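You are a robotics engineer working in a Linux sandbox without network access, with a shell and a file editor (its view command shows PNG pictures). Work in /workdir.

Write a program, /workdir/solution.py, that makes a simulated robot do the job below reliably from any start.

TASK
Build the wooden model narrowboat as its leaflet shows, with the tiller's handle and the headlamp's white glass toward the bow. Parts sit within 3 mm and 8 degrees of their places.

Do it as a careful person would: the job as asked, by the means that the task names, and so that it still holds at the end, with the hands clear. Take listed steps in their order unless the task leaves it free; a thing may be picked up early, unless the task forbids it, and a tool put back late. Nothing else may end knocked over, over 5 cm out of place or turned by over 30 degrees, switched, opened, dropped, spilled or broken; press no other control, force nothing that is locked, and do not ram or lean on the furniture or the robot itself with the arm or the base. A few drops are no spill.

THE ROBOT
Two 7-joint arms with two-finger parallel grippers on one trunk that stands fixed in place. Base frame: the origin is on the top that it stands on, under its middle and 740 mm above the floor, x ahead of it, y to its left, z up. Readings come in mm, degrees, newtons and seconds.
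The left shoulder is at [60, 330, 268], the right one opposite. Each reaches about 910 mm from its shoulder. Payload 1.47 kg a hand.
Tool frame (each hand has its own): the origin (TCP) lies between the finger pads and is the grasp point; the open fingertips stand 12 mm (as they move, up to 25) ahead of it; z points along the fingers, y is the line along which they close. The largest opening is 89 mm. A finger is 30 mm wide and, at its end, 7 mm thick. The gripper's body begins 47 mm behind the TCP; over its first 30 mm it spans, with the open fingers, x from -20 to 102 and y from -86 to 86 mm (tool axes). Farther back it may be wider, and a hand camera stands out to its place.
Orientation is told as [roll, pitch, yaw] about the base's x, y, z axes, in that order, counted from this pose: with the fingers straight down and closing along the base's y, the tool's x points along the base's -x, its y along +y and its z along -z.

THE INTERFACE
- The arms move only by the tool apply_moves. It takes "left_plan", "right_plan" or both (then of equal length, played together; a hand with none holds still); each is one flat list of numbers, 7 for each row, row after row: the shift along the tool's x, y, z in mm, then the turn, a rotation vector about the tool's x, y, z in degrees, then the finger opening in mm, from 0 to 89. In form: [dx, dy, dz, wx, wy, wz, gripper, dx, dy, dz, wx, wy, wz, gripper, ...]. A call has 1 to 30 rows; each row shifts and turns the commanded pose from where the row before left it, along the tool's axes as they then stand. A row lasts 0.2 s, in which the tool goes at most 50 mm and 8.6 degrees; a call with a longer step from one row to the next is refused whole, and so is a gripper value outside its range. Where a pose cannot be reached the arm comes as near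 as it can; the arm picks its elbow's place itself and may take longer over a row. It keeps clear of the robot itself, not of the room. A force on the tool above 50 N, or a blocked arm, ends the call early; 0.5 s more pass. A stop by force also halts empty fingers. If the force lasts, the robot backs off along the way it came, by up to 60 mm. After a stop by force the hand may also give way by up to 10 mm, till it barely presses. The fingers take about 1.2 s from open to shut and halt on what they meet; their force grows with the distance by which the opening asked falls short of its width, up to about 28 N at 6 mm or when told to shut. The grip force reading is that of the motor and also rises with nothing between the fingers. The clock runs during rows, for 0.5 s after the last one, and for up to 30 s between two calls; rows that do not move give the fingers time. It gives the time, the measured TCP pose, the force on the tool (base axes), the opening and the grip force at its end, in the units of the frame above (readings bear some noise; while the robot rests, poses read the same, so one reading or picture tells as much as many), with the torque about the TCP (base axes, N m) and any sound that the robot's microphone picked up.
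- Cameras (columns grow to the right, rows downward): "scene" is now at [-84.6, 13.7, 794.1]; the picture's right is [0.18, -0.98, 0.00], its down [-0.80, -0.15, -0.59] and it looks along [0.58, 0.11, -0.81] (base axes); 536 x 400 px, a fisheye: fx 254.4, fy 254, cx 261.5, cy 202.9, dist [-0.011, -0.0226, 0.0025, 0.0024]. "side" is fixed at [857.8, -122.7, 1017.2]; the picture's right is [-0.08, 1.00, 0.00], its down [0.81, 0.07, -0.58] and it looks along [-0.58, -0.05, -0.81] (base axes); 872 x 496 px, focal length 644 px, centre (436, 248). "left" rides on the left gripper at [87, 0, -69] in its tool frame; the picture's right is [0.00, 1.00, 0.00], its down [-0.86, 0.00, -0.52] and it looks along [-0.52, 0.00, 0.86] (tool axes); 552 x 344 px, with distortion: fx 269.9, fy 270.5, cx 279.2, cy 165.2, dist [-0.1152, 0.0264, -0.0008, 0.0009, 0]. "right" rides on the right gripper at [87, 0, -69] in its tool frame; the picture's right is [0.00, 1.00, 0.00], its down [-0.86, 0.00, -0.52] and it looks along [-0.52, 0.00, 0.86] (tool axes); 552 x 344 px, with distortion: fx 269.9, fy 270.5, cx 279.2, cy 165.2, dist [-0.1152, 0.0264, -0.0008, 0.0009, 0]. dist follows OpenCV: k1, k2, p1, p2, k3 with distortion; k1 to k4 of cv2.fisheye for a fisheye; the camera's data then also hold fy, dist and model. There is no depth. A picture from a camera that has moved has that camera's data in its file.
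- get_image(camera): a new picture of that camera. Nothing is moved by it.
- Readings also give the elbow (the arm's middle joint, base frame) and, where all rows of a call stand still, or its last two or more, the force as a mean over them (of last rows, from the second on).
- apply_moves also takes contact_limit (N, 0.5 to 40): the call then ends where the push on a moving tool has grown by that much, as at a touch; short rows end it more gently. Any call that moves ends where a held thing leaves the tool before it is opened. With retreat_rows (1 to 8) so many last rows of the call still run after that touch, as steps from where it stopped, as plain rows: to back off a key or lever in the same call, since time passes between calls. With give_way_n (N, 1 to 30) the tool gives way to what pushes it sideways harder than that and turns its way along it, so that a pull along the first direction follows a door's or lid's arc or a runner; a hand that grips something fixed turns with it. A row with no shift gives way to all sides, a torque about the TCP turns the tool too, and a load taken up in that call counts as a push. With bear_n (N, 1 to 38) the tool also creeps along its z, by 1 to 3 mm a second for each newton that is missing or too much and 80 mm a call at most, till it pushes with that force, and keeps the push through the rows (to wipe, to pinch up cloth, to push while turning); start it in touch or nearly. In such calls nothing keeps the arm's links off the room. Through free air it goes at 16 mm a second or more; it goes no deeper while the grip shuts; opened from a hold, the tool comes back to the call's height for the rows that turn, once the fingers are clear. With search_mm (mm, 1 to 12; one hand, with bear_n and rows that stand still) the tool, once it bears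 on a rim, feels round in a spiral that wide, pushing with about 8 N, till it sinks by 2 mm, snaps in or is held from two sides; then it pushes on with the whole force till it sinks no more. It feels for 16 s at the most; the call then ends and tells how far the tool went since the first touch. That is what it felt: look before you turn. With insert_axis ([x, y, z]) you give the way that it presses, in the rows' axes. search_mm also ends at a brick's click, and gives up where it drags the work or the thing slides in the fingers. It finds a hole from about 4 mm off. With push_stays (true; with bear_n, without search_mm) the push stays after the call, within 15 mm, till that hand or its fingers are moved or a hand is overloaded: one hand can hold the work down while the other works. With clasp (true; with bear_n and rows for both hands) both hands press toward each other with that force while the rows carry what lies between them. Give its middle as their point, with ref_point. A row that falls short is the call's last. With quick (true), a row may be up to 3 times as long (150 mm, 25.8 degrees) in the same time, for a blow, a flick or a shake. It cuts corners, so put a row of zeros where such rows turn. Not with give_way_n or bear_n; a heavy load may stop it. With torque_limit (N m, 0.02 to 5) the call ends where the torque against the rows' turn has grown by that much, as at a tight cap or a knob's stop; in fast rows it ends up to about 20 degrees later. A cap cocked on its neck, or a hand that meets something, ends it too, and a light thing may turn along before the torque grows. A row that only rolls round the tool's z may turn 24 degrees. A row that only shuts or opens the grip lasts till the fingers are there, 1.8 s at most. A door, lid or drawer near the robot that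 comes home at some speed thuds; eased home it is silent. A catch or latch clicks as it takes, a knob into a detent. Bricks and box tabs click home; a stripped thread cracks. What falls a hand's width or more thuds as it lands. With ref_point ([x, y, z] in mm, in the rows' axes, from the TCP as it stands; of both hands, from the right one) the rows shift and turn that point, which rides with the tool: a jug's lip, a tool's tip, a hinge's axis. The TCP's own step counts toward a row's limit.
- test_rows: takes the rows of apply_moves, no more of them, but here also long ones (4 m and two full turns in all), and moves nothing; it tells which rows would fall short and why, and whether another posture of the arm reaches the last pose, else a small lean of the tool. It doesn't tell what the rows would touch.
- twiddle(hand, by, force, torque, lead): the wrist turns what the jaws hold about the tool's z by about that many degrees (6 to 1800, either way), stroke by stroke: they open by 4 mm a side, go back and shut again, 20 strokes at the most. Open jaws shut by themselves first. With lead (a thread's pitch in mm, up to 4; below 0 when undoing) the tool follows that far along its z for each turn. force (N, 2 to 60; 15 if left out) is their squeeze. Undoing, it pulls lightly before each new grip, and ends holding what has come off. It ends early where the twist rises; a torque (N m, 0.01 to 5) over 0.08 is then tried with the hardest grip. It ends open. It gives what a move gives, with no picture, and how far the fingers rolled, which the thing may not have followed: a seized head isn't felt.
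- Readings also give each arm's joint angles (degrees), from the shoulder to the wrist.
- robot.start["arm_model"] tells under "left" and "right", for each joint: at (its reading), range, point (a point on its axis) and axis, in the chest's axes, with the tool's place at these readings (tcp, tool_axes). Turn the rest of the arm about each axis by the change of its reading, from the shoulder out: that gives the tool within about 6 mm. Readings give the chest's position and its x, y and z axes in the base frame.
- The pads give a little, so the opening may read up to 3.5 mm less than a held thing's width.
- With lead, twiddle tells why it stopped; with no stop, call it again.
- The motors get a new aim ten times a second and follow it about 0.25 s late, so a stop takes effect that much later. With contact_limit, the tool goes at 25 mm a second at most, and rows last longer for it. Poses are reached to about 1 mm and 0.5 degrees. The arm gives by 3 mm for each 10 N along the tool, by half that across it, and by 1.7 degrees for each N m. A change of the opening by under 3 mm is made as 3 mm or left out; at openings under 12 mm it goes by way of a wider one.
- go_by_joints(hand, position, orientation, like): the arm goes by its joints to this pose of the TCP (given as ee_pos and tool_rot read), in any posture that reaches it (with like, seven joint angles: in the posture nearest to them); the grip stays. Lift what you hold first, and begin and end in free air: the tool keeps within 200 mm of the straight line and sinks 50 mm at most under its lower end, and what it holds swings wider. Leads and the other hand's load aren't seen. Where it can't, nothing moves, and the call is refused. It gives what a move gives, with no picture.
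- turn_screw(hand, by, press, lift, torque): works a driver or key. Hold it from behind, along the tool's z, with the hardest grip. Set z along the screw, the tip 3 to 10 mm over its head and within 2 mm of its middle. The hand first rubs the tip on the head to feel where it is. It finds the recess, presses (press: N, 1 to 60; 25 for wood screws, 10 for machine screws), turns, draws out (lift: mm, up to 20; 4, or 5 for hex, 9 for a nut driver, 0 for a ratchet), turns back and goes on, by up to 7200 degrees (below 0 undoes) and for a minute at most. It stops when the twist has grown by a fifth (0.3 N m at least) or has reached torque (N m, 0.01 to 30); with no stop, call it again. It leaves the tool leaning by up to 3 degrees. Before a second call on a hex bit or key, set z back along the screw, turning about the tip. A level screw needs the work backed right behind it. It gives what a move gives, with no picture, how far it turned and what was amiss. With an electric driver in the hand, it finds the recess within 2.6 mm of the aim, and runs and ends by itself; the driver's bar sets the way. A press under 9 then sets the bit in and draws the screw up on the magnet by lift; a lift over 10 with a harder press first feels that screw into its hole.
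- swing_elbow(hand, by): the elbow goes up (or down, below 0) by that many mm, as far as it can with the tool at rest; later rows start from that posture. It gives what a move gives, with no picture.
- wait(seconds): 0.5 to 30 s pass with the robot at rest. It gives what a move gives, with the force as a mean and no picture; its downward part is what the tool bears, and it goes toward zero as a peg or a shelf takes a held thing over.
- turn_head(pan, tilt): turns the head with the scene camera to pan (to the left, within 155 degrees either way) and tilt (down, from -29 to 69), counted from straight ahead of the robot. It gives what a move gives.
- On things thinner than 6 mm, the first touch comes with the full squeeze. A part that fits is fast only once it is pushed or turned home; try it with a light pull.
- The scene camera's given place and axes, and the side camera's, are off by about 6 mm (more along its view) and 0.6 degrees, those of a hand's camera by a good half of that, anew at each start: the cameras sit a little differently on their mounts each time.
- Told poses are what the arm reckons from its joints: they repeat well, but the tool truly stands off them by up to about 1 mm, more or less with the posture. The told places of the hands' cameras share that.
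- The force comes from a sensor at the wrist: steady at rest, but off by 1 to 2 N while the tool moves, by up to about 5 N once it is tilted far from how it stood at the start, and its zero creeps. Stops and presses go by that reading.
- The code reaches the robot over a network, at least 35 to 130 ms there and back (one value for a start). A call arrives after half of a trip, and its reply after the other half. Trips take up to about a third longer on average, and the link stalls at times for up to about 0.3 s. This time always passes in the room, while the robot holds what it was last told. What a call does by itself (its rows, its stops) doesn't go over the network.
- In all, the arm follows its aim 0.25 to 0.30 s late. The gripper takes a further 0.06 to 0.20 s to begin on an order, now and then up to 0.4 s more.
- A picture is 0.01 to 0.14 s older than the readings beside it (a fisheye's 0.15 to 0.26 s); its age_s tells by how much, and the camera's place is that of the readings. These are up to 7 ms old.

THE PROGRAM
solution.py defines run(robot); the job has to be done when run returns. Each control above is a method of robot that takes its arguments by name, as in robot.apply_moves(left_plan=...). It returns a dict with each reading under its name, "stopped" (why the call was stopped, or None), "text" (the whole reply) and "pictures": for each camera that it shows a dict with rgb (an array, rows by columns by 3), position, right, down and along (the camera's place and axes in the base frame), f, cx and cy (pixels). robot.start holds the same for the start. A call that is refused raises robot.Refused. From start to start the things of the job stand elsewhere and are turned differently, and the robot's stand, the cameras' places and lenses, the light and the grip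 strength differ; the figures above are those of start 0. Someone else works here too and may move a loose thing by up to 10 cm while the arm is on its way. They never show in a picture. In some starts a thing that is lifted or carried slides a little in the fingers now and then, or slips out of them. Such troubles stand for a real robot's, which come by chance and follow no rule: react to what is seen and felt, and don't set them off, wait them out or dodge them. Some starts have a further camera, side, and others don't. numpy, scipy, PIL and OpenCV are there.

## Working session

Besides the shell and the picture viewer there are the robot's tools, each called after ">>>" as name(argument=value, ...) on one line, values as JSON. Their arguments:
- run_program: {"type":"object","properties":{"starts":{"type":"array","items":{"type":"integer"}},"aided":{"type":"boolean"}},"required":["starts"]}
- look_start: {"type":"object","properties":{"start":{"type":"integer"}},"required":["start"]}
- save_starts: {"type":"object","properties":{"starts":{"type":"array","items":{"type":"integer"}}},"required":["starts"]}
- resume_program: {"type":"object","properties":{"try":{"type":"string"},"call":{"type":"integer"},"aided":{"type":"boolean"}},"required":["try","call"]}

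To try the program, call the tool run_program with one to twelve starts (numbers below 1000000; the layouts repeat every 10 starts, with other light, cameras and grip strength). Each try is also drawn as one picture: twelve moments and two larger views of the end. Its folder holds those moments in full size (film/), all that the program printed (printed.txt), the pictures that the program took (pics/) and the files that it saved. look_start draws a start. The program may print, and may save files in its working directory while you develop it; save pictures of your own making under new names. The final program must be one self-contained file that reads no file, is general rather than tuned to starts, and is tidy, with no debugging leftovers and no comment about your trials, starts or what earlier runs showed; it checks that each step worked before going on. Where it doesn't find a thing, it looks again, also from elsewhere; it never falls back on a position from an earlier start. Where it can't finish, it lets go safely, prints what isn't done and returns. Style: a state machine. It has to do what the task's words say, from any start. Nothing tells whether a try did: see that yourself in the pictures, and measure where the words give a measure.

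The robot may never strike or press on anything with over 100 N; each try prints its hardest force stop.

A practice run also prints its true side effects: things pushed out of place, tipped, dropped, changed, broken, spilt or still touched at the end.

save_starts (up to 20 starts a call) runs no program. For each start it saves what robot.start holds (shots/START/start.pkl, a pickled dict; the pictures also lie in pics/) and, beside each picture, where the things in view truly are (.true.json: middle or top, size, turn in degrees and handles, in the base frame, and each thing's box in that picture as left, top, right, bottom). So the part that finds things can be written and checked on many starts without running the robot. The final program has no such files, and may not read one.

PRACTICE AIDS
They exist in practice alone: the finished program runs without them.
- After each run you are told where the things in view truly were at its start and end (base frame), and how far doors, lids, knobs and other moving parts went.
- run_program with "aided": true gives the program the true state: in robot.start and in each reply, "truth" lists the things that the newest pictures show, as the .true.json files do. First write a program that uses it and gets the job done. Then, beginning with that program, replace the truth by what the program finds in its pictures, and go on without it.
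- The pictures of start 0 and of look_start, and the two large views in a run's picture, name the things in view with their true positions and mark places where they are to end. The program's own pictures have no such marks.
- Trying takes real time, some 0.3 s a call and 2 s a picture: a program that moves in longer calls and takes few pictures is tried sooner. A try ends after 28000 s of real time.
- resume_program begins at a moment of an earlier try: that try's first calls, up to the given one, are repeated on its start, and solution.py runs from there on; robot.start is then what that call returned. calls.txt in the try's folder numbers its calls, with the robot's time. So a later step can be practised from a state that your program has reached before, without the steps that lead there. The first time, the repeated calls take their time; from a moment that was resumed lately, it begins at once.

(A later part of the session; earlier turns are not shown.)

```bash
cd /workdir && cat src/d_body.py src/e_motion.py
```

```text
# ---------------------------------------------------------------- the robot's body

HANDS = ("left", "right")
WIDEST = 89.0
PAD_HALF_WIDTH, PAD_LENGTH = 15.0, 38.0
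CAMERA_PLACE, CAMERA_AXIS = np.array([87.0, 0, -69]), unit([-0.52, 0, 0.855])


def other(hand):
    return HANDS[hand == "left"]


def tip_reach(opening):
    """How far the fingertips stand ahead of the TCP: they swing on 55 mm links."""
    return np.sqrt(55.0 ** 2 - (opening / 2 - 9.0) ** 2) - 30.0


def slab(xs, ys, z):
    return [(xs[0], ys[0], z), (xs[1], ys[0], z), (xs[1], ys[1], z), (xs[0], ys[1], z)]


@functools.cache
def finger_solids(opening):
    gap, tip, flare, solids = opening / 2, tip_reach(opening), min(52, 57 - 0.17 * opening), []
    for side in (-1, 1):
        def out(a, b):
            return side * (gap + a), side * (gap + b)

        solids += [box((-15, 15), out(0, 7), (tip - 42, tip), BLACK),
                   box((-9, 9), out(0, 13.5), (tip - 42, tip - 10), BLACK),
                   Solid(slab((-16, 16), out(0, 17), tip - 39), slab((-16, 16), out(-8, 26), tip - 72), BLACK),
                   Solid(slab((-8, 8), out(5, 20), tip - 46), slab((-8, 8), out(5, flare), tip - 66), BLACK),
                   box((-8, 8), out(5, flare), (tip - 92, tip - 66), BLACK)]
    return solids


PALM_SOLIDS = [Solid(slab((-22, 22), (-53, 53), -47), slab((-38, 38), (-50, 50), -150), WHITE),
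               box((70, 106), (-15, 15), (-100, -58), BLACK), box((38, 85), (-7, 7), (-125, -85), BLACK)]


def surface_points(solids, step):
    """Points on the faces of four-cornered solids, about `step` apart."""
    points = []
    for solid in solids:
        low, high = solid.low, solid.high
        spans = np.linalg.norm([low[1] - low[0], low[3] - low[0], high[0] - low[0]], axis=1)
        shares = np.stack(np.meshgrid(*[np.linspace(0, 1, int(s / step) + 2) for s in spans]), -1).reshape(-1, 3)
        u, v, w = np.hsplit(shares[((shares == 0) | (shares == 1)).any(1)], 3)
        a, b = (ring[0] + u * (ring[1] - ring[0]) + v * (ring[3] - ring[0]) for ring in (low, high))
        points.append(a + w * (b - a))
    return np.vstack(points)


@functools.cache
def hand_points(opening, step=5.0):
    """Points on the fingers' blades and on the rest of the hand, in the tool frame."""
    solids = finger_solids(opening)
    blades = [s for i, s in enumerate(solids) if i % 5 < 2]
    links = [s for i, s in enumerate(solids) if i % 5 >= 2]
    return surface_points(blades, step), surface_points(links + PALM_SOLIDS, 2.6 * step)


def trunk_solids():
    """The arms' columns with their plugs, and the post that carries the head."""
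    post = Solid(slab((-18, 18), (-18, 18), 100), slab((-145, -105), (-18, 18), 760), BLACK)
    solids = rod(50, 0, 80, GREY) + [box((-125, 72), (-32, 32), (78, 108), BLACK), post,
                                     box((-170, -40), (-60, 60), (720, 900), BLACK)]
    for y in (-330, 330):
        column = rod(64, 0, 14, WHITE) + rod(47, 14, 270, WHITE) + [box((-110, 0), (-30, 30), (0, 55), WHITE)]
        solids += moved(column, frame((60, y, 0)))
    return solids


TRUNK = trunk_solids()


class Chain:
    """Kinematics of one arm, and balls that fill its links."""

    UPPER_ARM, FOREARM, WRIST = slice(0, 7), slice(7, 18), slice(18, None)
    RADII = np.array([50.0] * 10 + [42] * 6 + [36] * 2 + [44] * 2 + [42] * 4)
    EASY_RANGES = np.array([(-175, 175), (-75, 105), (-110, 110), (0, 180), (-140, 140), (-50, 175), (-175, 175)])

    def __init__(self, start, hand):
        model, chest = start["arm_model"][hand], np.array(start["chest position"])
        self.zero, self.limits = np.array(model["at"]), np.clip(Chain.EASY_RANGES, *np.hsplit(np.array(model["range"]), 2))
        self.points, self.axes = np.array(model["point"]) + chest, unit(model["axis"])
        self.tool = frame(np.array(model["tcp"]) + chest, np.array(model["tool_axes"]).T)
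        self.cross = np.array([np.cross(np.eye(3), axis) for axis in self.axes])
        self.mirror = 1 if hand == "right" else -1
        self.seeds = np.random.default_rng(0).uniform(
            [-120, -60, -40, 50, -120, -40, -175], [120, 50, 40, 170, 120, 120, 175], (24, 7))

    def forward(self, joints):
        """Tool poses, and each joint's point and axis, for rows of joint angles."""
        angles = np.radians(np.atleast_2d(joints) - self.zero)[:, :, None, None]
        turns = np.eye(3) + np.sin(angles) * self.cross + (1 - np.cos(angles)) * (self.cross @ self.cross)
        count = len(angles)
        rotation, shift = np.tile(np.eye(3), (count, 1, 1)), np.zeros((count, 3))
        points, axes = np.empty((2, count, 7, 3))
        for j in range(7):
            points[:, j], axes[:, j] = rotation @ self.points[j] + shift, rotation @ self.axes[j]
            rotation = rotation @ turns[:, j]
            shift = points[:, j] - rotation @ self.points[j]
        tools = np.tile(np.eye(4), (count, 1, 1))
        tools[:, :3, :3], tools[:, :3, 3] = rotation @ self.tool[:3, :3], rotation @ self.tool[:3, 3] + shift
        return tools, points, axes

    def solve(self, goal, seeds, elbow=None, rounds=30):
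        """Postures at `goal` from each seed, and which of them are good; `elbow` draws joint 3."""
        joints = np.array(np.atleast_2d(seeds), float)
        for left in range(rounds, 0, -1):
            tools, points, axes = self.forward(joints)
            turns = Rotation.from_matrix(goal[..., :3, :3] @ tools[:, :3, :3].transpose(0, 2, 1))
            miss = np.c_[(goal[..., :3, 3] - tools[:, :3, 3]) / 200, turns.as_rotvec()]
            rates = np.concatenate([np.cross(axes, tools[:, None, :3, 3] - points) / 200, axes], 2)
            back = rates @ np.linalg.inv(rates.transpose(0, 2, 1) @ rates + 1e-3 * np.eye(6))
            pull = np.zeros_like(joints)
            if elbow is not None and left > 6:
                pull[:, 2] = np.radians(elbow - joints[:, 2]) * 0.6
            step = pull + (back @ (miss - (pull[:, None] @ rates)[:, 0])[..., None])[..., 0]
            joints += np.degrees(step * np.minimum(1, 0.6 / (abs(step).max(1, keepdims=True) + 1e-9)))
            if elbow is not None:
                joints[:, ::2] = (joints[:, ::2] + 180) % 360 - 180
                joints[:, 3] = np.clip(joints[:, 3], 25, 190)
        return joints, (np.linalg.norm(miss, axis=1) < 4e-3) & (self.slack(joints) > 2.5)

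    def slack(self, joints):
        return np.minimum(joints - self.limits[:, 0], self.limits[:, 1] - joints).min(-1)

    def awkwardness(self, joints):
        near_end = np.clip(18 - np.minimum(joints - self.limits[:, 0], self.limits[:, 1] - joints), 0, None)
        return (0.5 * abs(joints[..., 2]) + 0.15 * abs(joints[..., 4]) + 4 * near_end.sum(-1)
                + 1.5 * np.clip(15 - joints[..., 5], 0, 60) + 2 * np.clip(45 - joints[..., 3], 0, None))

    def balls(self, joints):
        """Tool poses and the centres of the balls, for rows of joint angles."""
        tools, p, a = self.forward(joints)
        shoulder, upper, elbow, wrist = p[:, 1], p[:, 2], p[:, 3], p[:, 4]
        along = unit(np.sign(((wrist - elbow) * a[:, 4]).sum(1))[:, None] * a[:, 4])
        back = [tools[:, :3, 3] - d * tools[:, :3, 2] for d in (160, 200, 240, 262)]
        a = a * self.mirror
        centres = [shoulder + (upper - shoulder) * t for t in (0, 0.25, 0.5, 0.75, 1)]
        centres += [shoulder + a[:, 1] * 72, shoulder + a[:, 1] * 65 + (upper - shoulder) * 0.3]
        centres += [elbow + a[:, 3] * d for d in (-60, 0, 55)] + [wrist - along * 305 - a[:, 3] * 55]
        centres += [wrist - along * d for d in (290, 240, 190, 140, 50)]
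        centres += [wrist - along * d - a[:, 5] * e for d, e in ((110, 45), (55, 72))]
        centres += [wrist - a[:, 5] * d for d in (0, 72)] + back
        return tools, np.stack(centres, 1)


# ---------------------------------------------------------------- motion

FAR = 60.0  # clearances beyond this are not told apart
PARK_JOINTS = np.array([-168.0, 12, 0, 40, 0, 128, 0])  # leans an idle arm back, away from the table


class Trouble(Exception):
    """A step did not work out."""


def clearance(solids, points, limit=FAR, table=0.0):
    """Each point's distance from the table and the solids, up to `limit`."""
    spots = points.reshape(-1, 3)
    least = np.minimum(spots[:, 2] - table, limit)
    low, high = spots.min(0) - limit, spots.max(0) + limit
    for solid in solids:
        if (solid.most > low).all() and (solid.least < high).all():
            near = np.flatnonzero(((spots > solid.least - limit) & (spots < solid.most + limit)).all(1))
            from_ball = np.linalg.norm(spots[near] - solid.centre, axis=1) - solid.radius
            least[near] = np.minimum(least[near], np.maximum(solid.clearance(spots[near]), from_ball))
    return least.reshape(points.shape[:-1])


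def ball_gaps(a, radii_a, b, radii_b):
    """For each row, the least gap between balls a and balls b."""
    squares = (a * a).sum(-1)[:, :, None] + (b * b).sum(-1)[:, None] - 2 * a @ b.transpose(0, 2, 1)
    return (np.sqrt(np.maximum(squares, 0)) - np.reshape(radii_a, (-1, 1)) - radii_b).min((1, 2))


def tool_pose(position, roll_pitch_yaw):
    return frame(position, Rotation.from_euler("xyz", roll_pitch_yaw, degrees=True).as_matrix() @ FINGERS_DOWN)


def raised(pose, height):
    return frame(Z * height) @ pose


def between(a, b, share):
    return frame(a[:3, 3] + share * (b[:3, 3] - a[:3, 3]),
                 (a @ turn(share * rotvec_of(inverse(a) @ b)))[:3, :3])


class Arm:
    """One arm: its readings, its straight moves, and its planned moves through the room."""

    def __init__(self, robot, hand, readings):
        self.robot, self.hand, self.readings = robot, hand, readings
        self.chain = Chain(robot.start, hand)
        self.mate = None
        self.side = 1 if hand == "left" else -1
        self.park_pose = self.chain.forward(PARK_JOINTS)[0][0]
        self.column = np.array([(*self.chain.points[0, :2], height) for height in range(10, 211, 50)])
        self.taken_as_parked = False
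        self.aim = self.pose
        self.grip = WIDEST
        self.load = np.zeros((0, 3))
        self.random = np.random.default_rng(1)

    def reading(self, name):
        return np.array(self.readings[f"{self.hand}_{name}"], float)

    @property
    def pose(self):
        return tool_pose(self.reading("ee_pos"), self.reading("tool_rot"))

    @property
    def joints(self):
        return self.reading("joint angles")

    @property
    def opening(self):
        return float(self.reading("opening"))

    def bulk(self):
        """Balls that fill the arm and its hand as they stand."""
        tools, centres = self.chain.balls(PARK_JOINTS if self.taken_as_parked else self.joints)
        hand = carry(tools[0], [(0, 45, -65), (0, -45, -65), (0, 35, -10), (0, -35, -10), (0, 0, -115), (85, 0, -80)])
        return np.vstack([centres[0], hand, self.column]), np.r_[Chain.RADII, 45, 45, 36, 36, 55, 30, [50] * 5]

    # -- what is possible

    def link_room(self, joints, solids, opening=None):
        """For rows of joint angles, the links' room from the things, and the arm's room from the robot."""
        tools, balls = self.chain.balls(joints)
        hand = np.vstack(hand_points(round(self.opening if opening is None else opening), 14.0))
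        hand = hand @ tools[:, :3, :3].transpose(0, 2, 1) + tools[:, None, :3, 3]
        radii, upper, fore, wrist = Chain.RADII, Chain.UPPER_ARM, Chain.FOREARM, Chain.WRIST
        outer = slice(fore.start, None)
        mate, mate_radii = self.mate.bulk()
        gaps = [(clearance(solids + TRUNK, balls[:, outer], FAR + 50) - radii[outer]).min(1),
                clearance(TRUNK, hand, table=-np.inf).min(1),
                ball_gaps(balls, radii, mate[None], mate_radii) - 26,
                ball_gaps(hand, 0, mate[None], mate_radii) - 22,
                ball_gaps(balls[:, wrist], radii[wrist], balls[:, upper], radii[upper]) - 23,
                ball_gaps(hand, 0, balls[:, :wrist.start], radii[:wrist.start]) - 22,
                ball_gaps(balls[:, wrist], radii[wrist], self.column[None], 50) - 18,
                ball_gaps(hand, 0, self.column[None], 50) - 24]
        return np.min(gaps, axis=0)

    def room(self, joints, solids, opening=None, load=None):
        """For rows of joint angles, the room left round the whole arm and what it carries."""
        tools = self.chain.forward(joints)[0]
        points = np.vstack([*hand_points(round(self.opening if opening is None else opening), 14.0),
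                            self.load if load is None else load])
        points = points @ tools[:, :3, :3].transpose(0, 2, 1) + tools[:, None, :3, 3]
        return np.minimum(self.link_room(joints, solids, opening) + 8, clearance(solids + TRUNK, points).min(1))

    def strains(self, tools):
        """A quick guess of how awkward each of some tool poses is."""
        x, y = (tools[:, :2, 3] - self.column[0, :2]).T
        seeds = np.tile([0.0, 0, 0, 110, 0, 70, 0], (len(tools), 1))
        seeds[:, 0] = self.chain.mirror * np.degrees(np.arctan2(y, x))
        joints, good = self.chain.solve(tools, seeds, np.zeros(len(tools)), 18)
        return self.chain.awkwardness(joints) + 100 * ~good + 2 * np.clip(15 - self.link_room(joints, []), 0, 60)

    def postures(self, poses, solids, opening=None, near=None):
        """Good postures at the first of some poses from which the others are reached too, best first."""
        near = self.joints if near is None else near
        seeds = np.vstack([near, self.chain.seeds])
        for elbows in (np.zeros(len(seeds)), np.resize([50.0, -50.0, 25.0, -25.0], len(seeds))):
            first, good = self.chain.solve(poses[0], seeds, elbows)
            first = first[good]
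            first = first[np.unique(np.round(first / 6), axis=0, return_index=True)[1]]
            joints, cost = first, 0.05 * abs(first - near).sum(1)
            for pose in poses:
                if not len(first):
                    break
                joints, good = self.chain.solve(pose, joints, rounds=6)
                room = self.link_room(joints, solids, opening)
                good &= room > 5
                cost = cost + (self.chain.awkwardness(joints) + 2 * np.clip(25 - room, 0, None)) / len(poses)
                first, joints, cost = first[good], joints[good], cost[good]
            if len(first):
                return sorted(zip(cost, first), key=lambda pair: pair[0])
        return []

    def route(self, goal, solids):
        """Postures that lead clear of everything from the present one to `goal`, or None."""
        start = self.joints
        ends = self.room(np.array([start, goal]), solids)

        def free(a, b):
            steps = np.linspace(a, b, int((abs(b - a) * [1, 1, 0.7, 0.8, 0.5, 0.5, 0.3]).sum() / 3) + 2)
            need = np.min([np.full(len(steps), 22.0)] + [
                room - 1.5 + 0.5 * abs(steps - end).max(1) for room, end in zip(ends, (start, goal))], axis=0)
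            return all((self.room(steps[k::3], solids) > need[k::3]).all() for k in range(min(3, len(steps))))

        if free(start, goal):
            return [goal]
        tools = self.chain.forward(np.array([start, goal]))[0]
        trees = [[start]], [[goal]]
        for height in (50, 110, 190):
            lifted, good = self.chain.solve(raised(tools, height), [start, goal], rounds=10)
            for tree, posture, reached in zip(trees, lifted, good):
                if reached and free(tree[-1][-1], posture):
                    tree.append(tree[-1] + [posture])
            if free(trees[0][-1][-1], trees[1][-1][-1]):
                return trees[0][-1][1:] + trees[1][-1][::-1]
        for attempt in range(150):
            spread = np.array([25, 20, 12, 20, 30, 20, 40]) * (1 + attempt / 60)
            via = start + (goal - start) * self.random.random() + self.random.normal(0, spread)
            if (self.chain.slack(via) < 5 or self.room(via, solids)[0] < 30
                    or self.chain.forward(via)[0][0, 2, 3] > tools[:, 2, 3].max() + 100 + attempt):
                continue
            links = []
            for tree in trees:
                path = min(tree, key=lambda path: abs(path[-1] - via).sum())
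                if free(path[-1], via):
                    tree.append(path + [via])
                    links.append(path)
            if len(links) == 2:
                return links[0][1:] + [via] + links[1][::-1]
        return None

    # -- moves

    def _call(self, control, **arguments):
        reply = control(**arguments)
        self.readings.update(reply)
        return reply["stopped"]

    def rows_to(self, goal, pace):
        shift, rotvec = goal[:3, 3] - self.aim[:3, 3], rotvec_of(inverse(self.aim) @ goal)
        count = int(min(30, max(np.linalg.norm(shift) / pace, np.linalg.norm(rotvec) / 6) + 1))
        return [[*(between(self.aim, goal, k / count)[:3, :3].T @ shift / count), *(rotvec / count), self.grip]
                for k in range(count)]

    def play(self, rows, **options):
        plan = [float(number) for row in rows for number in row]
        return self._call(self.robot.apply_moves, **{f"{self.hand}_plan": plan}, **options)

    def slide(self, goal, pace=25.0, **options):
        """Goes straight to a pose. Returns why it stopped short, or None."""
        stopped = self.play(self.rows_to(goal, pace), **options)
        miss, twist = gap_between(goal, self.pose)
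        self.aim = self.pose if stopped or miss > 4 or twist > 3 else goal
        return stopped or ("fell short" if miss > 4 or twist > 3 else None)

    def settle(self, goal, within=0.3, tries=4):
        """Works off what is left between the measured pose and `goal`."""
        for _ in range(tries):
            miss, twist = gap_between(goal, self.pose, (0, 0, 25))
            if miss < within and twist < 0.4:
                break
            self.aim = between(goal, self.pose, 0.8)
            self.slide(goal)

    def rest(self, seconds=0.5):
        self._call(self.robot.wait, seconds=seconds)

        self.grip = float(np.clip(opening, 0, WIDEST))
        self.play([[0, 0, 0, 0, 0, 0, self.grip]])

    def _leg(self, goal, posture):
        angles = Rotation.from_matrix(goal[:3, :3] @ FINGERS_DOWN).as_euler("xyz", degrees=True)
        stopped = self._call(self.robot.go_by_joints, hand=self.hand, position=goal[:3, 3].tolist(),
                             orientation=angles.tolist(), like=posture.tolist())
        self.aim = self.pose if stopped else goal
        if stopped:
            raise Trouble(f"the {self.hand} arm was stopped on its way: {stopped}")

    def travel(self, goal, posture, solids):
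        """Goes by the joints to `goal`, in about that posture. Returns whether there was a way."""
        posture = self.chain.solve(goal, posture, rounds=8)[0][0]
        route = self.route(posture, solids)
        if route is None:
            return False
        try:
            for end in route:
                start = self.joints
                count = int((abs(end - start) / [50, 50, 60, 60, 90, 70, 200]).max()) + 1
                for step in np.linspace(start, end, count + 1)[1:]:
                    self._leg(goal if np.allclose(step, posture) else self.chain.forward(step)[0][0], step)
        except self.robot.Refused:
            return False
        return gap_between(goal, self.pose)[0] < 5

    def go(self, goal, solids):
        """Goes to a pose in the free, in any good posture."""
        return any(self.travel(goal, posture, solids) for _, posture in self.postures([goal], solids)[:3])


def camera_pose(target, distance, bearing, elevation):
    """The tool pose from which its camera looks down at `target`, seen just clear of the fingers."""
    tool = turn(Z * bearing) @ tool_pose((0, 0, 0), (0, elevation - 53.0, 0))
    sight = carry(turn(Z * bearing) @ turn(Y * elevation), X)
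    return frame(target - distance * sight - carry(tool, CAMERA_PLACE)) @ tool
```

```bash
cd /workdir && cat src/f_bench.py src/g_grasp.py; cat dev/t6.py dev/env.py dev/env2.py dev/p1.py
```

```text
# ---------------------------------------------------------------- the bench

SMALL_PARTS = tuple(kind for kind in PARTS if kind.small)
# Places to look at from high up, on a hand's own side: x, y, the bearings to try, and the elevation.
SURVEY = ((400, 130, (0, -30), 70), (430, 400, (0, 30, -30), 75),
          (120, 480, (180, 150, -150, 120, -120), 65), (130, 130, (180, 150, -150), 70))
SECOND_SURVEY = ((470, 250, (40, 70, 10), 65), (500, 0, (-20, 0), 60), (300, 560, (90, 60, 120), 70),
                 (40, 460, (-150, 180, -120), 60), (60, 170, (150, 180, 120), 55), (270, 0, (-90, -60, -120), 80))
# Views of the hull that tell how a camera sits: place along the hull, distance, bearing, elevation.
CALIBRATION = ((-130, 190, 0, 80), (-130, 170, -90, 50), (130, 190, 0, 45), (130, 170, 90, 60), (0, 260, 180, 65))


class Bench:
    """The arms, what is known to be on the table, and the looking that keeps this knowledge fresh."""

    def __init__(self, robot):
        self.robot, readings = robot, dict(robot.start)
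        self.arms = [Arm(robot, hand, readings) for hand in HANDS]
        self.cameras = {arm: Camera(robot.start["pictures"][arm.hand], arm.pose) for arm in self.arms}
        for arm, mate in zip(self.arms, self.arms[::-1]):
            arm.mate = mate
        self.active = self.arms[0]
        self.fixtures = {}
        self.loose, self.built, self.holders = [], [], []

    # -- what is where

    @property
    def hull(self):
        return self.fixtures[HULL]

    def things(self, without=None):
        return [thing for thing in [*self.fixtures.values(), *self.built, *self.loose] if thing is not without]

    def missing(self):
        return [kind for kind in PARTS if sum(thing.kind is kind for thing in self.things()) < kind.count]

    def background(self):
        """Solids that stand for the leaflet and for the other people's things behind it."""
        if LEAFLET not in self.fixtures:
            return [box((385, 900), (-420, 420), (0, 275), GREY), box((600, 1200), (-450, 450), (0, 600), GREY)]
        foot, wide = self.fixtures[LEAFLET].pose, (-214, 214)
        return moved([Solid(slab((-4, 200), wide, 0), slab((148, 200), wide, 268), GREY),
                      box((200, 700), (-330, 330), (0, 600), GREY), box((195, 700), (-900, 900), (0, 50), GREY)], foot)

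    def obstacles(self, without=None):
        """Coarse solids for planning the arms' ways; while parts are missing, they may lie anywhere."""
        solids = [thing.bounds for thing in self.things(without) if thing.kind is not LEAFLET]
        return solids + self.holders + self.background() + [box((-80, 900), (-700, 700), (0, 30), GREY)] * bool(
            self.missing())

    def surroundings(self, without=None):
        """Fine solids for planning where the fingers go."""
        return solids_of(self.things(without)) + self.holders + self.background() + TRUNK

    # -- taking turns

    @contextlib.contextmanager
    def planning(self):
        """Within this, each arm plans as if its mate were out of the way."""
        for arm in self.arms:
            arm.taken_as_parked = True
        try:
            yield
        finally:
            for arm in self.arms:
                arm.taken_as_parked = False

    def park(self, arm):
        if gap_between(arm.pose, arm.park_pose)[0] > 10:
            solids = self.obstacles()
            if not (arm.travel(arm.park_pose, PARK_JOINTS, solids) or arm.go(arm.park_pose, solids)):
                raise Trouble(f"the {arm.hand} arm found no way to its resting place")

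    def use(self, arm):
        self.park(arm.mate)
        self.active = arm

    # -- looking

    def snap(self, arm):
        arm.rest()
        picture = self.robot.get_image(camera=arm.hand)["pictures"][arm.hand]
        return View(picture, self.cameras[arm], arm.opening)

    def standpoints(self, arm, target, distance, bearings, elevation):
        """The ways in which an arm can look at a place: cost, bearing, pose and posture of each."""
        solids, found = self.obstacles(), []
        screens = TRUNK + (self.background() if LEAFLET in self.fixtures else [])
        with self.planning():
            for bearing in bearings:
                pose = camera_pose(np.array(target, float), distance, bearing, elevation)
                eye = carry(pose, CAMERA_PLACE)
                if cast(screens, eye, unit(target - eye)[None])[0][0] < distance - 25:
                    continue
                postures = arm.postures([pose], solids)
                if postures and arm.room(postures[0][1], solids)[0] > 14:
                    found.append((postures[0][0], bearing, pose, postures[0][1]))
        return sorted(found, key=lambda standpoint: standpoint[0])

    def look(self, arm, target, distance, bearings, elevation):
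        """A list with one view of a place from the best of some bearings, or an empty one."""
        self.use(arm)
        for _, _, pose, posture in self.standpoints(arm, target, distance, bearings, elevation):
            if arm.travel(pose, posture, self.obstacles()):
                return [self.snap(arm)]
        return []

    def circle(self, target, distance, count, first=0):
        """Yields views of a place from well different sides, with the arm that gets round it best."""
        def spread(standpoint, taken):
            apart = min((abs((standpoint[1] - other[1] + 180) % 360 - 180) for other in taken), default=110)
            return min(apart, 110) - 0.4 * standpoint[0]

        tours = []
        for arm in self.arms:
            standpoints = []
            for elevation in (56, 72, 42):
                if len(standpoints) < 2 * count:
                    standpoints += self.standpoints(arm, target, distance, range(first, first + 360, 30), elevation)
            taken, worth = [], 25.0 * (arm is self.active)
            while standpoints and len(taken) < count + 2:
                best = max(range(len(standpoints)), key=lambda k: spread(standpoints[k], taken))
                worth += max(spread(standpoints[best], taken), 5) * (len(taken) < count)
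                taken.append(standpoints.pop(best))
            tours.append((worth * bool(taken), arm, sorted(taken[:count], key=lambda s: s[3][6]) + taken[count:]))
        for _, arm, tour in sorted(tours, key=lambda tour: -tour[0]):
            left = count
            for _, _, pose, posture in tour:
                self.use(arm)
                if left and arm.travel(pose, posture, self.obstacles()):
                    left -= 1
                    yield self.snap(arm)
            if left < count:
                return

    def survey(self, arm, places):
        return [view for x, y, bearings, elevation in places for view in self.look(
            arm, np.array([x, arm.side * y, 0]), 400, [arm.side * bearing for bearing in bearings], elevation)]

    def calibrate(self, arm):
        """Finds how a hand's camera sits on its mount, from several views of the hull. Returns the views."""
        views = [view for x, distance, bearing, elevation in CALIBRATION for view in self.look(
            arm, carry(self.hull.pose, (x, 0, DECK)), distance, arm.side * bearing + np.array([0, 25, -25]), elevation)]
        if len(views) < 3:
            raise Trouble(f"the {arm.hand} camera got too few views of the hull")
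        self.cameras[arm].offset = np.eye(4)
        level = flat(*self.hull.pose[:2, 3], yaw_of(self.hull.pose))
        fit = refine(HULL.shape, level, views, stiffness((8, 8, 0.3), (0.1, 0.1, 2)),
                     reaches=(14, 11, 9, 7, 5, 3, 2, 1.5, 1.5), calibrate=True)
        if fit.support < 0.5:
            raise Trouble(f"the {arm.hand} camera's views of the hull do not agree")
        self.fixtures[HULL] = Thing(HULL, fit.pose)
        return views

    def inspect(self, spot, first=0):
        """Looks closely at a place and notes the missing small part that lies there, if one does."""
        kinds, views = [kind for kind in self.missing() if kind.small], []
        for view in self.circle(spot, 175, 3, first):
            views.append(view)
            remainder = Remainder(view, self.things())
            if len(views) == 1 and all(remainder.denies(kind, spot) for kind in kinds):
                return []
        found = discover(kinds, views, self.things(), spot)[:1] if views else []
        self.loose += [thing for thing in found if thing.merit > 0.4]
        return found

    def take_stock(self, views, visits=14):
        """Notes the missing parts that some views from afar show, going close to each small one."""
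        self.loose += discover([kind for kind in self.missing() if not kind.small], views, self.things())
        visited = []
        while len(visited) < visits:
            remainders = [Remainder(view, self.things()) for view in views]
            spots = [(fit - (kind is CHIMNEY) - (spot[0] > 570), spot) for kind in self.missing() if kind.small
                     for fit, _, _, spot in sightings(kind, remainders)
                     if all(np.linalg.norm(spot - other) > 25 for other in visited)]
            if not spots:
                break
            here = self.active.pose[:3, 3]
            visited.append(max(spots, key=lambda pair: pair[0] - np.linalg.norm(pair[1] - here) / 1500)[1])
            self.inspect(visited[-1])


# ---------------------------------------------------------------- planning how to move a part

PAD_SETBACK = 1.4  # the pads end this far behind the fingertips
STAND_OFF, LIFT, HOVER = 55.0, 45.0, 14.0
SLACK = 4.0  # room between each finger and a part that is let go


@dataclass(eq=False)
class Stop:
    """One end of a plan: where the part is, and how the arm works there."""
    cost: float
    pose: np.ndarray
    opening: float
    way: np.ndarray  # the direction in which the open fingers get clear of the part
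    posture: np.ndarray = None


@dataclass(eq=False)
class Plan:
    """How one arm takes a part and where it sets it down."""
    cost: float
    arm: Arm
    pinch: Pinch
    hold: np.ndarray  # the tool's pose in the part's frame
    take: Stop
    leave: Stop
    seated: bool  # whether it goes to its seat, or only to a handier place


def finger_place(pinch, axes, floors):
    """Where the tool, turned to `axes` in the part's frame, grips a pinch best; and how poor that grip is.

    `floors` lists the planes, as upward direction and level, that the fingertips have to stay above.
    """
    least, most = np.array(pinch.least, float), np.array(pinch.most, float)
    middle, sides = (least + most) / 2, most - least > 1
    patch = np.stack(np.meshgrid(*map(np.linspace, least, most, np.where(sides, 27 // sides.sum() ** 2 + 2, 1))), -1)
    patch = (patch.reshape(-1, 3) - middle) @ axes
    tips = np.mgrid[-16:16.1:1, 0:1, -12:22:0.5].reshape(3, -1).T
    behind = tips[:, None, 2] - PAD_SETBACK - patch[:, 2]
    inside = np.minimum(PAD_HALF_WIDTH - abs(tips[:, None, 0] - patch[:, 0]), np.minimum(behind, PAD_LENGTH - behind))
    covered = np.clip(inside / 3, 0, 1).mean(1)
    span = covered ** (1 / sides.sum()) * np.linalg.norm(most - least)
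    half = np.array([PAD_HALF_WIDTH, pinch.width / 2 + 7, 0])
    heights = np.array([(middle + tips @ axes.T) @ up - abs(up @ axes) @ half - level for up, level in floors])
    flaws = 160 / (span + 1e-6) + 10 * (1 - covered) + 0.4 * (np.clip(4.5 - heights, 0, None) ** 2).sum(0)
    flaws[(heights.min(0) < 1) | (span < 3)] = np.inf
    best = (flaws + 0.1 * abs(tips[:, 0]) + 0.05 * tips[:, 2]).argmin()
    return frame(middle + axes @ (tips[best] - Z * tip_reach(pinch.width)), axes), flaws[best]


def floor_under(kind, pose):
    return pose[2, :3], (kind.shape.corners @ pose[2, :3]).min()


def holds(pinches, floors):
    """Yields the ways to hold a part that goes from one floor to another: flaw, pinch and tool pose."""
    (up, _), (later_up, _) = floors
    for pinch in pinches:
        if max(abs(pinch.axis @ up), abs(pinch.axis @ later_up)) < 0.45:
            for side, lean in itertools.product((1, -1), range(-60, 61, 15)):
                ahead = carry(turn(pinch.axis * lean), unit(pinch.axis * (up @ pinch.axis) - up))
                if ahead @ later_up < 0.03:
                    hold, flaw = finger_place(
                        pinch, np.c_[np.cross(side * pinch.axis, ahead), side * pinch.axis, ahead], floors)
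                    if flaw < np.inf:
                        yield 5 * pinch.flaw + flaw, pinch, hold


def rough_pinches(kind, pose):
    """Pinches from all round, square to its faces or not: good enough to bring a part into the open."""
    shape, up = kind.shape, pose[2, :3]
    half = abs(up) * np.ptp(shape.corners @ up) / 2
    for heading in range(0, 180, 15):
        axis, across = (carry(turn(Z * heading), [X, Y]) @ pose[:3, :3])
        points = shape.skin - shape.centre
        reach = points[abs(points @ across) < PAD_HALF_WIDTH + 2] @ axis
        middle = shape.centre + axis * (reach.min() + reach.max()) / 2
        if np.ptp(reach) < WIDEST - 10:
            yield Pinch(axis, np.ptp(reach), middle - half, middle + half, 8, rough=True)


def unhandiness(tool):
    """A cost for how far a tool leans, and for how flat its camera looks at what it holds."""
    elevation = 90 - angle_between(tool[:3, :3] @ CAMERA_PLACE, Z)
    return (angle_between(tool[:3, 2], -Z) / 17) ** 2 + 0.6 * max(0, 37 - elevation)


def crowding(tools, opening, solids, wanted=6.0):
    """A cost for how little room the hand has in some poses, floors aside; infinite where it would touch."""
    blades, body = hand_points(round(opening))
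    points = np.array([carry(tool, np.vstack([blades, body])) for tool in tools])
    gaps = clearance(solids, points, 12) - np.repeat([0, 3], [len(blades), len(body)])
    if gaps.min() < 0.5:
        return np.inf
    tight = points[gaps < wanted]
    return 1.5 * max(0, wanted - clearance(solids, tight + 3.5 * Z, 12).min()) ** 1.5 if len(tight) else 0.0


def along(tool, way, distances):
    return [frame(way * distance) @ tool for distance in distances]


class Planner:
    """Finds the handiest way to bring a loose part to its seat, or else to where that is possible."""

    def __init__(self, bench, thing, seats, barred):
        self.bench, self.kind, self.seats, self.barred = bench, thing.kind, seats, barred
        self.pose = rested(thing.kind, thing.pose)
        self.solids, self.coarse = bench.surroundings(thing), bench.obstacles(thing)
        self.seatings = {}

    def taking(self, pose, hold, width):
        tool, solids = pose @ hold, self.solids + moved(self.kind.shape.solids, pose)
        path = along(tool, -tool[:3, 2], (STAND_OFF, 36, 18, 0))
        for spare, penalty in ((7.5, 0), (4, 6)):
            opening = min(width + 2 * spare, WIDEST)
            cost = penalty + crowding(path, opening, solids, min(spare, 6))
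            if cost < np.inf:
                cost += crowding(along(tool, Z, (0, 15, 30)), width, self.solids, 4)
                return Stop(cost, pose, opening, -tool[:3, 2]), [path[0], tool, raised(tool, LIFT)]
        return Stop(np.inf, pose, width, Z), []

    def leaving(self, pose, hold, width):
        tool, solids = pose @ hold, self.solids + moved(self.kind.shape.solids, pose)
        cost, opening = crowding(along(tool, Z, (0, 12, 25)), width, self.solids), width + 2 * SLACK
        for way in (unit(Z - tool[:3, 2]), -tool[:3, 2], Z) if cost < np.inf else ():
            path = along(tool, way, (0, 10, 22, 36, STAND_OFF))
            stop = Stop(cost + crowding(path, opening, solids, 3.5), pose, opening, way)
            if stop.cost < np.inf:
                return stop, [raised(tool, LIFT), tool, path[-1]]
        return Stop(np.inf, pose, width, Z), []

    def easiest(self, arm, poses, hold, width, judge):
        """The best Stop among some poses of the part, or None."""
        stops, strains = [], arm.strains(np.array(poses) @ hold)
        for k in np.argsort(strains)[:14]:
            tool = poses[k] @ hold
            if len(stops) >= 3 or any(stop.cost < 0.25 * strains[k] + 4 for stop in stops):
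                break
            if not any(who is arm and max(gap_between(tool, other)) < 8 for who, other in self.barred):
                stop, tools = judge(poses[k], hold, width)
                for cost, stop.posture in arm.postures(tools, self.coarse, stop.opening)[:1] if stop.cost < np.inf else ():
                    stop.cost += 0.25 * cost
                    stops.append(stop)
        return min(stops, key=lambda stop: stop.cost, default=None)

    def seating(self, arm, hold, width):
        key = arm.hand, hold.round(1).tobytes()
        if key not in self.seatings:
            self.seatings[key] = self.easiest(arm, self.seats, hold, width, self.leaving)
        return self.seatings[key]

    def best(self, pose, pinches, targets=None, patience=4):
        """The best plan from a pose to the seat, or to one of some targets that all rest on the same side; or None."""
        kind, goal = self.kind, (targets or self.seats)[0]
        upright = kind.folds == ROUND and abs(pose[2, 2]) > 0.9999 and pinches is kind.pinches
        poses = [pose @ spin for spin in kind.turns] if upright else [pose]
        floors = floor_under(kind, pose), floor_under(kind, goal) if targets else (Z, 0.0)
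        options = [(flaw + unhandiness(pose @ hold) + unhandiness(goal @ hold), pinch, hold)
                   for flaw, pinch, hold in holds(pinches, floors)]
        plans = []
        for least, pinch, hold in sorted(options, key=lambda option: option[0]):
            if len(plans) >= patience or any(plan.cost < least + 10 for plan in plans):
                break
            for arm in self.bench.arms:
                take = self.easiest(arm, poses, hold, pinch.width, self.taking)
                leave = take and (self.easiest(arm, targets, hold, pinch.width, self.leaving) if targets
                                  else self.seating(arm, hold, pinch.width))
                if leave:
                    cost = least + take.cost + leave.cost + 2 * (arm is not self.bench.active)
                    plans.append(Plan(cost, arm, pinch, hold, take, leave, not targets))
        return min(plans, key=lambda plan: plan.cost, default=None)

    def clearings(self):
        """Open places on the table, the roomiest and handiest first."""
        spots = np.mgrid[120:481:15, -360:361:15, 8:9].reshape(3, -1).T.astype(float)
        room = np.minimum(clearance(self.coarse + TRUNK, spots, 150, -np.inf),
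                          clearance(self.bench.background(), spots + 70 * Z, 150, -np.inf))
        columns = np.min([np.linalg.norm(spots - arm.column[0], axis=1) for arm in self.bench.arms], axis=0)
        worth = np.minimum(room, 110) + 0.4 * np.minimum(columns, 290) - 0.03 * np.linalg.norm(spots - self.pose[:3, 3], axis=1)
        worth[room < self.kind.shape.radius + 14] = -np.inf
        for _ in range(3):
            if worth.max() > -np.inf:
                spot = spots[worth.argmax()]
                yield spot * [1, 1, 0]
                worth[np.linalg.norm(spots - spot, axis=1) < 120] = -np.inf

    def detour(self):
        """A plan that brings the part to a place and a side from which it can be seated, or None."""
        kind = self.kind
        sides = [Thing(kind, rest).pose for rest in kind.rests]
        same = min(sides, key=lambda side: min(angle_between(carry(spin, side[2, :3]), self.pose[2, :3]) for spin in kind.turns))
        if min(angle_between(carry(spin, same[2, :3]), self.pose[2, :3]) for spin in kind.turns) < 1:
            sides = [kind.grounded(self.pose)] + [side for side in sides if side is not same]
        for pinches, side in [(kind.pinches, sides[0]), (list(rough_pinches(kind, self.pose)), sides[0]),
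                              *[(kind.pinches, side) for side in sides[1:]]]:
            side = frame(-carry(side, kind.shape.centre) * [1, 1, 0]) @ side
            for spot in self.clearings():
                targets = [flat(*spot[:2], heading) @ side for heading in range(0, 360, 30)]
                if not self.best(self.pose, pinches, targets, 1):
                    continue
                sequels = [(self.best(target, kind.pinches, patience=1), target) for target in targets]
                sequels = sorted(((plan.cost, target) for plan, target in sequels if plan), key=lambda pair: pair[0])
                plan = sequels and self.best(self.pose, pinches, [target for cost, target in sequels if cost < sequels[0][0] + 15])
                if plan:
                    return plan
        return None

    def plan(self):
        with self.bench.planning():
            return self.best(self.pose, self.kind.pinches) or self.detour()

import pickle,time
def run(robot):
    B=Bench(robot); out=[]; T0=time.time()
    snap0=Bench.snap; get0=robot.get_image; tag=['survey']
    class R:
        def get_image(self,camera):
            r=get0(camera=camera); out.append(dict(tag=tag[0],hand=camera,pic=r['pictures'][camera],truth=r.get('truth'),opening=B.active.opening)); return r
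    B.robot=R()
    for a in B.arms:
        p=a.pose; a.slide(frame((min(p[0,3],360),p[1,3],max(p[2,3],330)),p[:3,:3]))
    V=[]
    for a in B.arms:
        tag[0]='survey'; V+=B.survey(a,SURVEY)
        if HULL not in B.fixtures: B.fixtures[HULL]=find_fixture(HULL,V,[])
        tag[0]='calib'; B.calibrate(a); print(a.hand,B.cameras[a].offset[:3,3].round(1),rotvec_of(B.cameras[a].offset).round(2),round(time.time()-T0))
    for k in (LEAFLET,PEG_BOARD): B.fixtures[k]=find_fixture(k,V,B.things())
    ins0=B.inspect; n=[0]
    def ins(spot):
        n[0]+=1; tag[0]=('close',n[0],spot); k=len(out); r=ins0(spot); print(spot.round(),B.active.hand,len(out)-k,[(t.kind.name,t.centre.round(1).tolist(),round(angle_between(t.pose[:3,2],Z)),round(float(t.merit),2)) for t in r],round(time.time()-T0)); return r
    B.inspect=ins
    B.take_stock(V); print('missing',[k.name for k in B.missing()],B.active.readings['time'])
    pickle.dump(dict(pics=out,offsets={a.hand:B.cameras[a].offset for a in B.arms},places={a.hand:B.cameras[a].place for a in B.arms},things=[(t.kind.name,t.pose) for t in B.things()]),open('tour.pkl','wb'))
_leg0=Arm._leg
def _leg(self,goal,posture):
    try: _leg0(self,goal,posture)
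    except self.robot.Refused as e:
        print('REF',self.hand,e,self.joints,posture.round(1),goal[:3,3].round(),self.pose[:3,3].round()); raise
Arm._leg=_leg
import sys,pickle,time,glob; sys.path[:0]=['/workdir','/workdir/dev']
import os; os.environ['OPENBLAS_NUM_THREADS']='1'
for f in sorted(glob.glob('/workdir/src/*.py')): exec(compile(open(f).read(),f,'exec'))
from sheet import sheet
np.set_printoptions(suppress=True,linewidth=170,precision=2)
def survey(st):
    S=pickle.load(open(glob.glob(f'/workdir/runs/00[78]_start{st}/survey.pkl')[0],'rb')); start=pickle.load(open(f'/workdir/shots/{st}/start.pkl','rb'))
    C={h:Camera(start['pictures'][h],tool_pose(start[h+'_ee_pos'],start[h+'_tool_rot'])) for h in HANDS}; truth=[]
    for s in S:
        s['view']=View(s['pic'],C[s['hand']],89)
        for t in s['truth']:
            if t not in truth: truth.append(t)
    return S,C,truth,start
def draw(v,items,scale=3,crop=True,screens=(),pad=10):
    im=cv2.resize(np.clip(v.colours,0,255).astype('u1')[:,:,::-1],None,fx=scale,fy=scale,interpolation=cv2.INTER_CUBIC); U=[]
    for sh,T in items:
        uv=outline(v,sh,T,screens,2)[1]; U.append(uv)
        for u in uv: cv2.circle(im,tuple((((u+.5)*scale-.5)*8).astype(int)),6,(0,255,0),-1,cv2.LINE_AA,3)
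    uv=np.vstack(U) if U else []
    if crop and len(uv):
        a=np.maximum((uv.min(0)-pad)*scale,0).astype(int); b=((uv.max(0)+pad)*scale).astype(int); im=im[a[1]:b[1],a[0]:b[0]]
    return np.ascontiguousarray(im[::-1,::-1])
exec(open('/workdir/dev/env.py').read())
NAME={'model hull':HULL,'red cabin':RED_CABIN,'blue cabin':BLUE_CABIN,'green cabin':GREEN_CABIN,'cabin roof':ROOF,'model chimney':CHIMNEY,'model water can':CAN,'mushroom vent':VENT,'model life ring':RING,'model tiller':TILLER,'bow board':BOW_BOARD,'model headlamp':LAMP,'model boat leaflet':LEAFLET,'peg board':PEG_BOARD}
class Rb: pass
def world(st,rng):
    start=pickle.load(open(f'/workdir/shots/{st}/start.pkl','rb')); rb=Rb(); rb.start=start; B=Bench(rb); T=[]
    for s in pickle.load(open(glob.glob(f'/workdir/runs/00[78]_start{st}/survey.pkl')[0],'rb')):
        T+=[t for t in s['truth'] if t not in T]
    for t in T:
        k=NAME.get(t['name']); c=np.array(t['centre'])
        if not k: continue
        R=turn(Z*t['yaw'])
        if t['tilt']>60: R=turn(Z*rng.uniform(0,360))@k.rests[1+(k is TILLER)*rng.integers(2)]
        elif t['tilt']>10: R=R@turn(Y*t['tilt'])
        P=frame(c-R[:3,:3]@k.shape.centre,R[:3,:3]); P=k.grounded(P,t['foot_top_z'][0])
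        if k is LEAFLET: P=flat(*c[:2],t['yaw']+90)@frame((-t['size'][1]/2,0,0))
        th=Thing(k,P)
        if k in FIXTURES: B.fixtures[k]=th
        else: B.loose.append(th)
        if k is ROOF: B.holders=moved([block(245,64,0,12,GREY)],flat(*c[:2],t['yaw']))
    return B
exec(open('/workdir/dev/env2.py').read())
for st in map(int,sys.argv[2:]):
    B=world(st,np.random.default_rng(int(sys.argv[1])+st)); out=[]
    for kind,x,z in STEPS:
        th=next(t for t in B.loose if t.kind is kind); t0=time.time()
        targets=[B.hull.pose@frame((x,0,z))@s for s in kind.turns]
        p=Planner(B,th,targets,[]).plan()
        if p: out.append(f"{kind.name[:4]} {p.arm.hand[0]}{p.cost:.0f} {angle_between((p.take.pose@p.hold)[:3,2],-Z):.0f}/{angle_between((p.leave.pose@p.hold)[:3,2],-Z):.0f}"+('' if p.seated else f' DET{"R"*p.pinch.rough}{p.leave.pose[:2,3].round().astype(int)}')+f" {time.time()-t0:.0f}s")
        else: out.append(f"{kind.name[:4]} NONE{th.centre[:2].round().astype(int)} {time.time()-t0:.0f}s")
        B.loose.remove(th); B.built.append(Thing(kind,targets[0]))
    print(st,'|'.join(out),flush=True)
```

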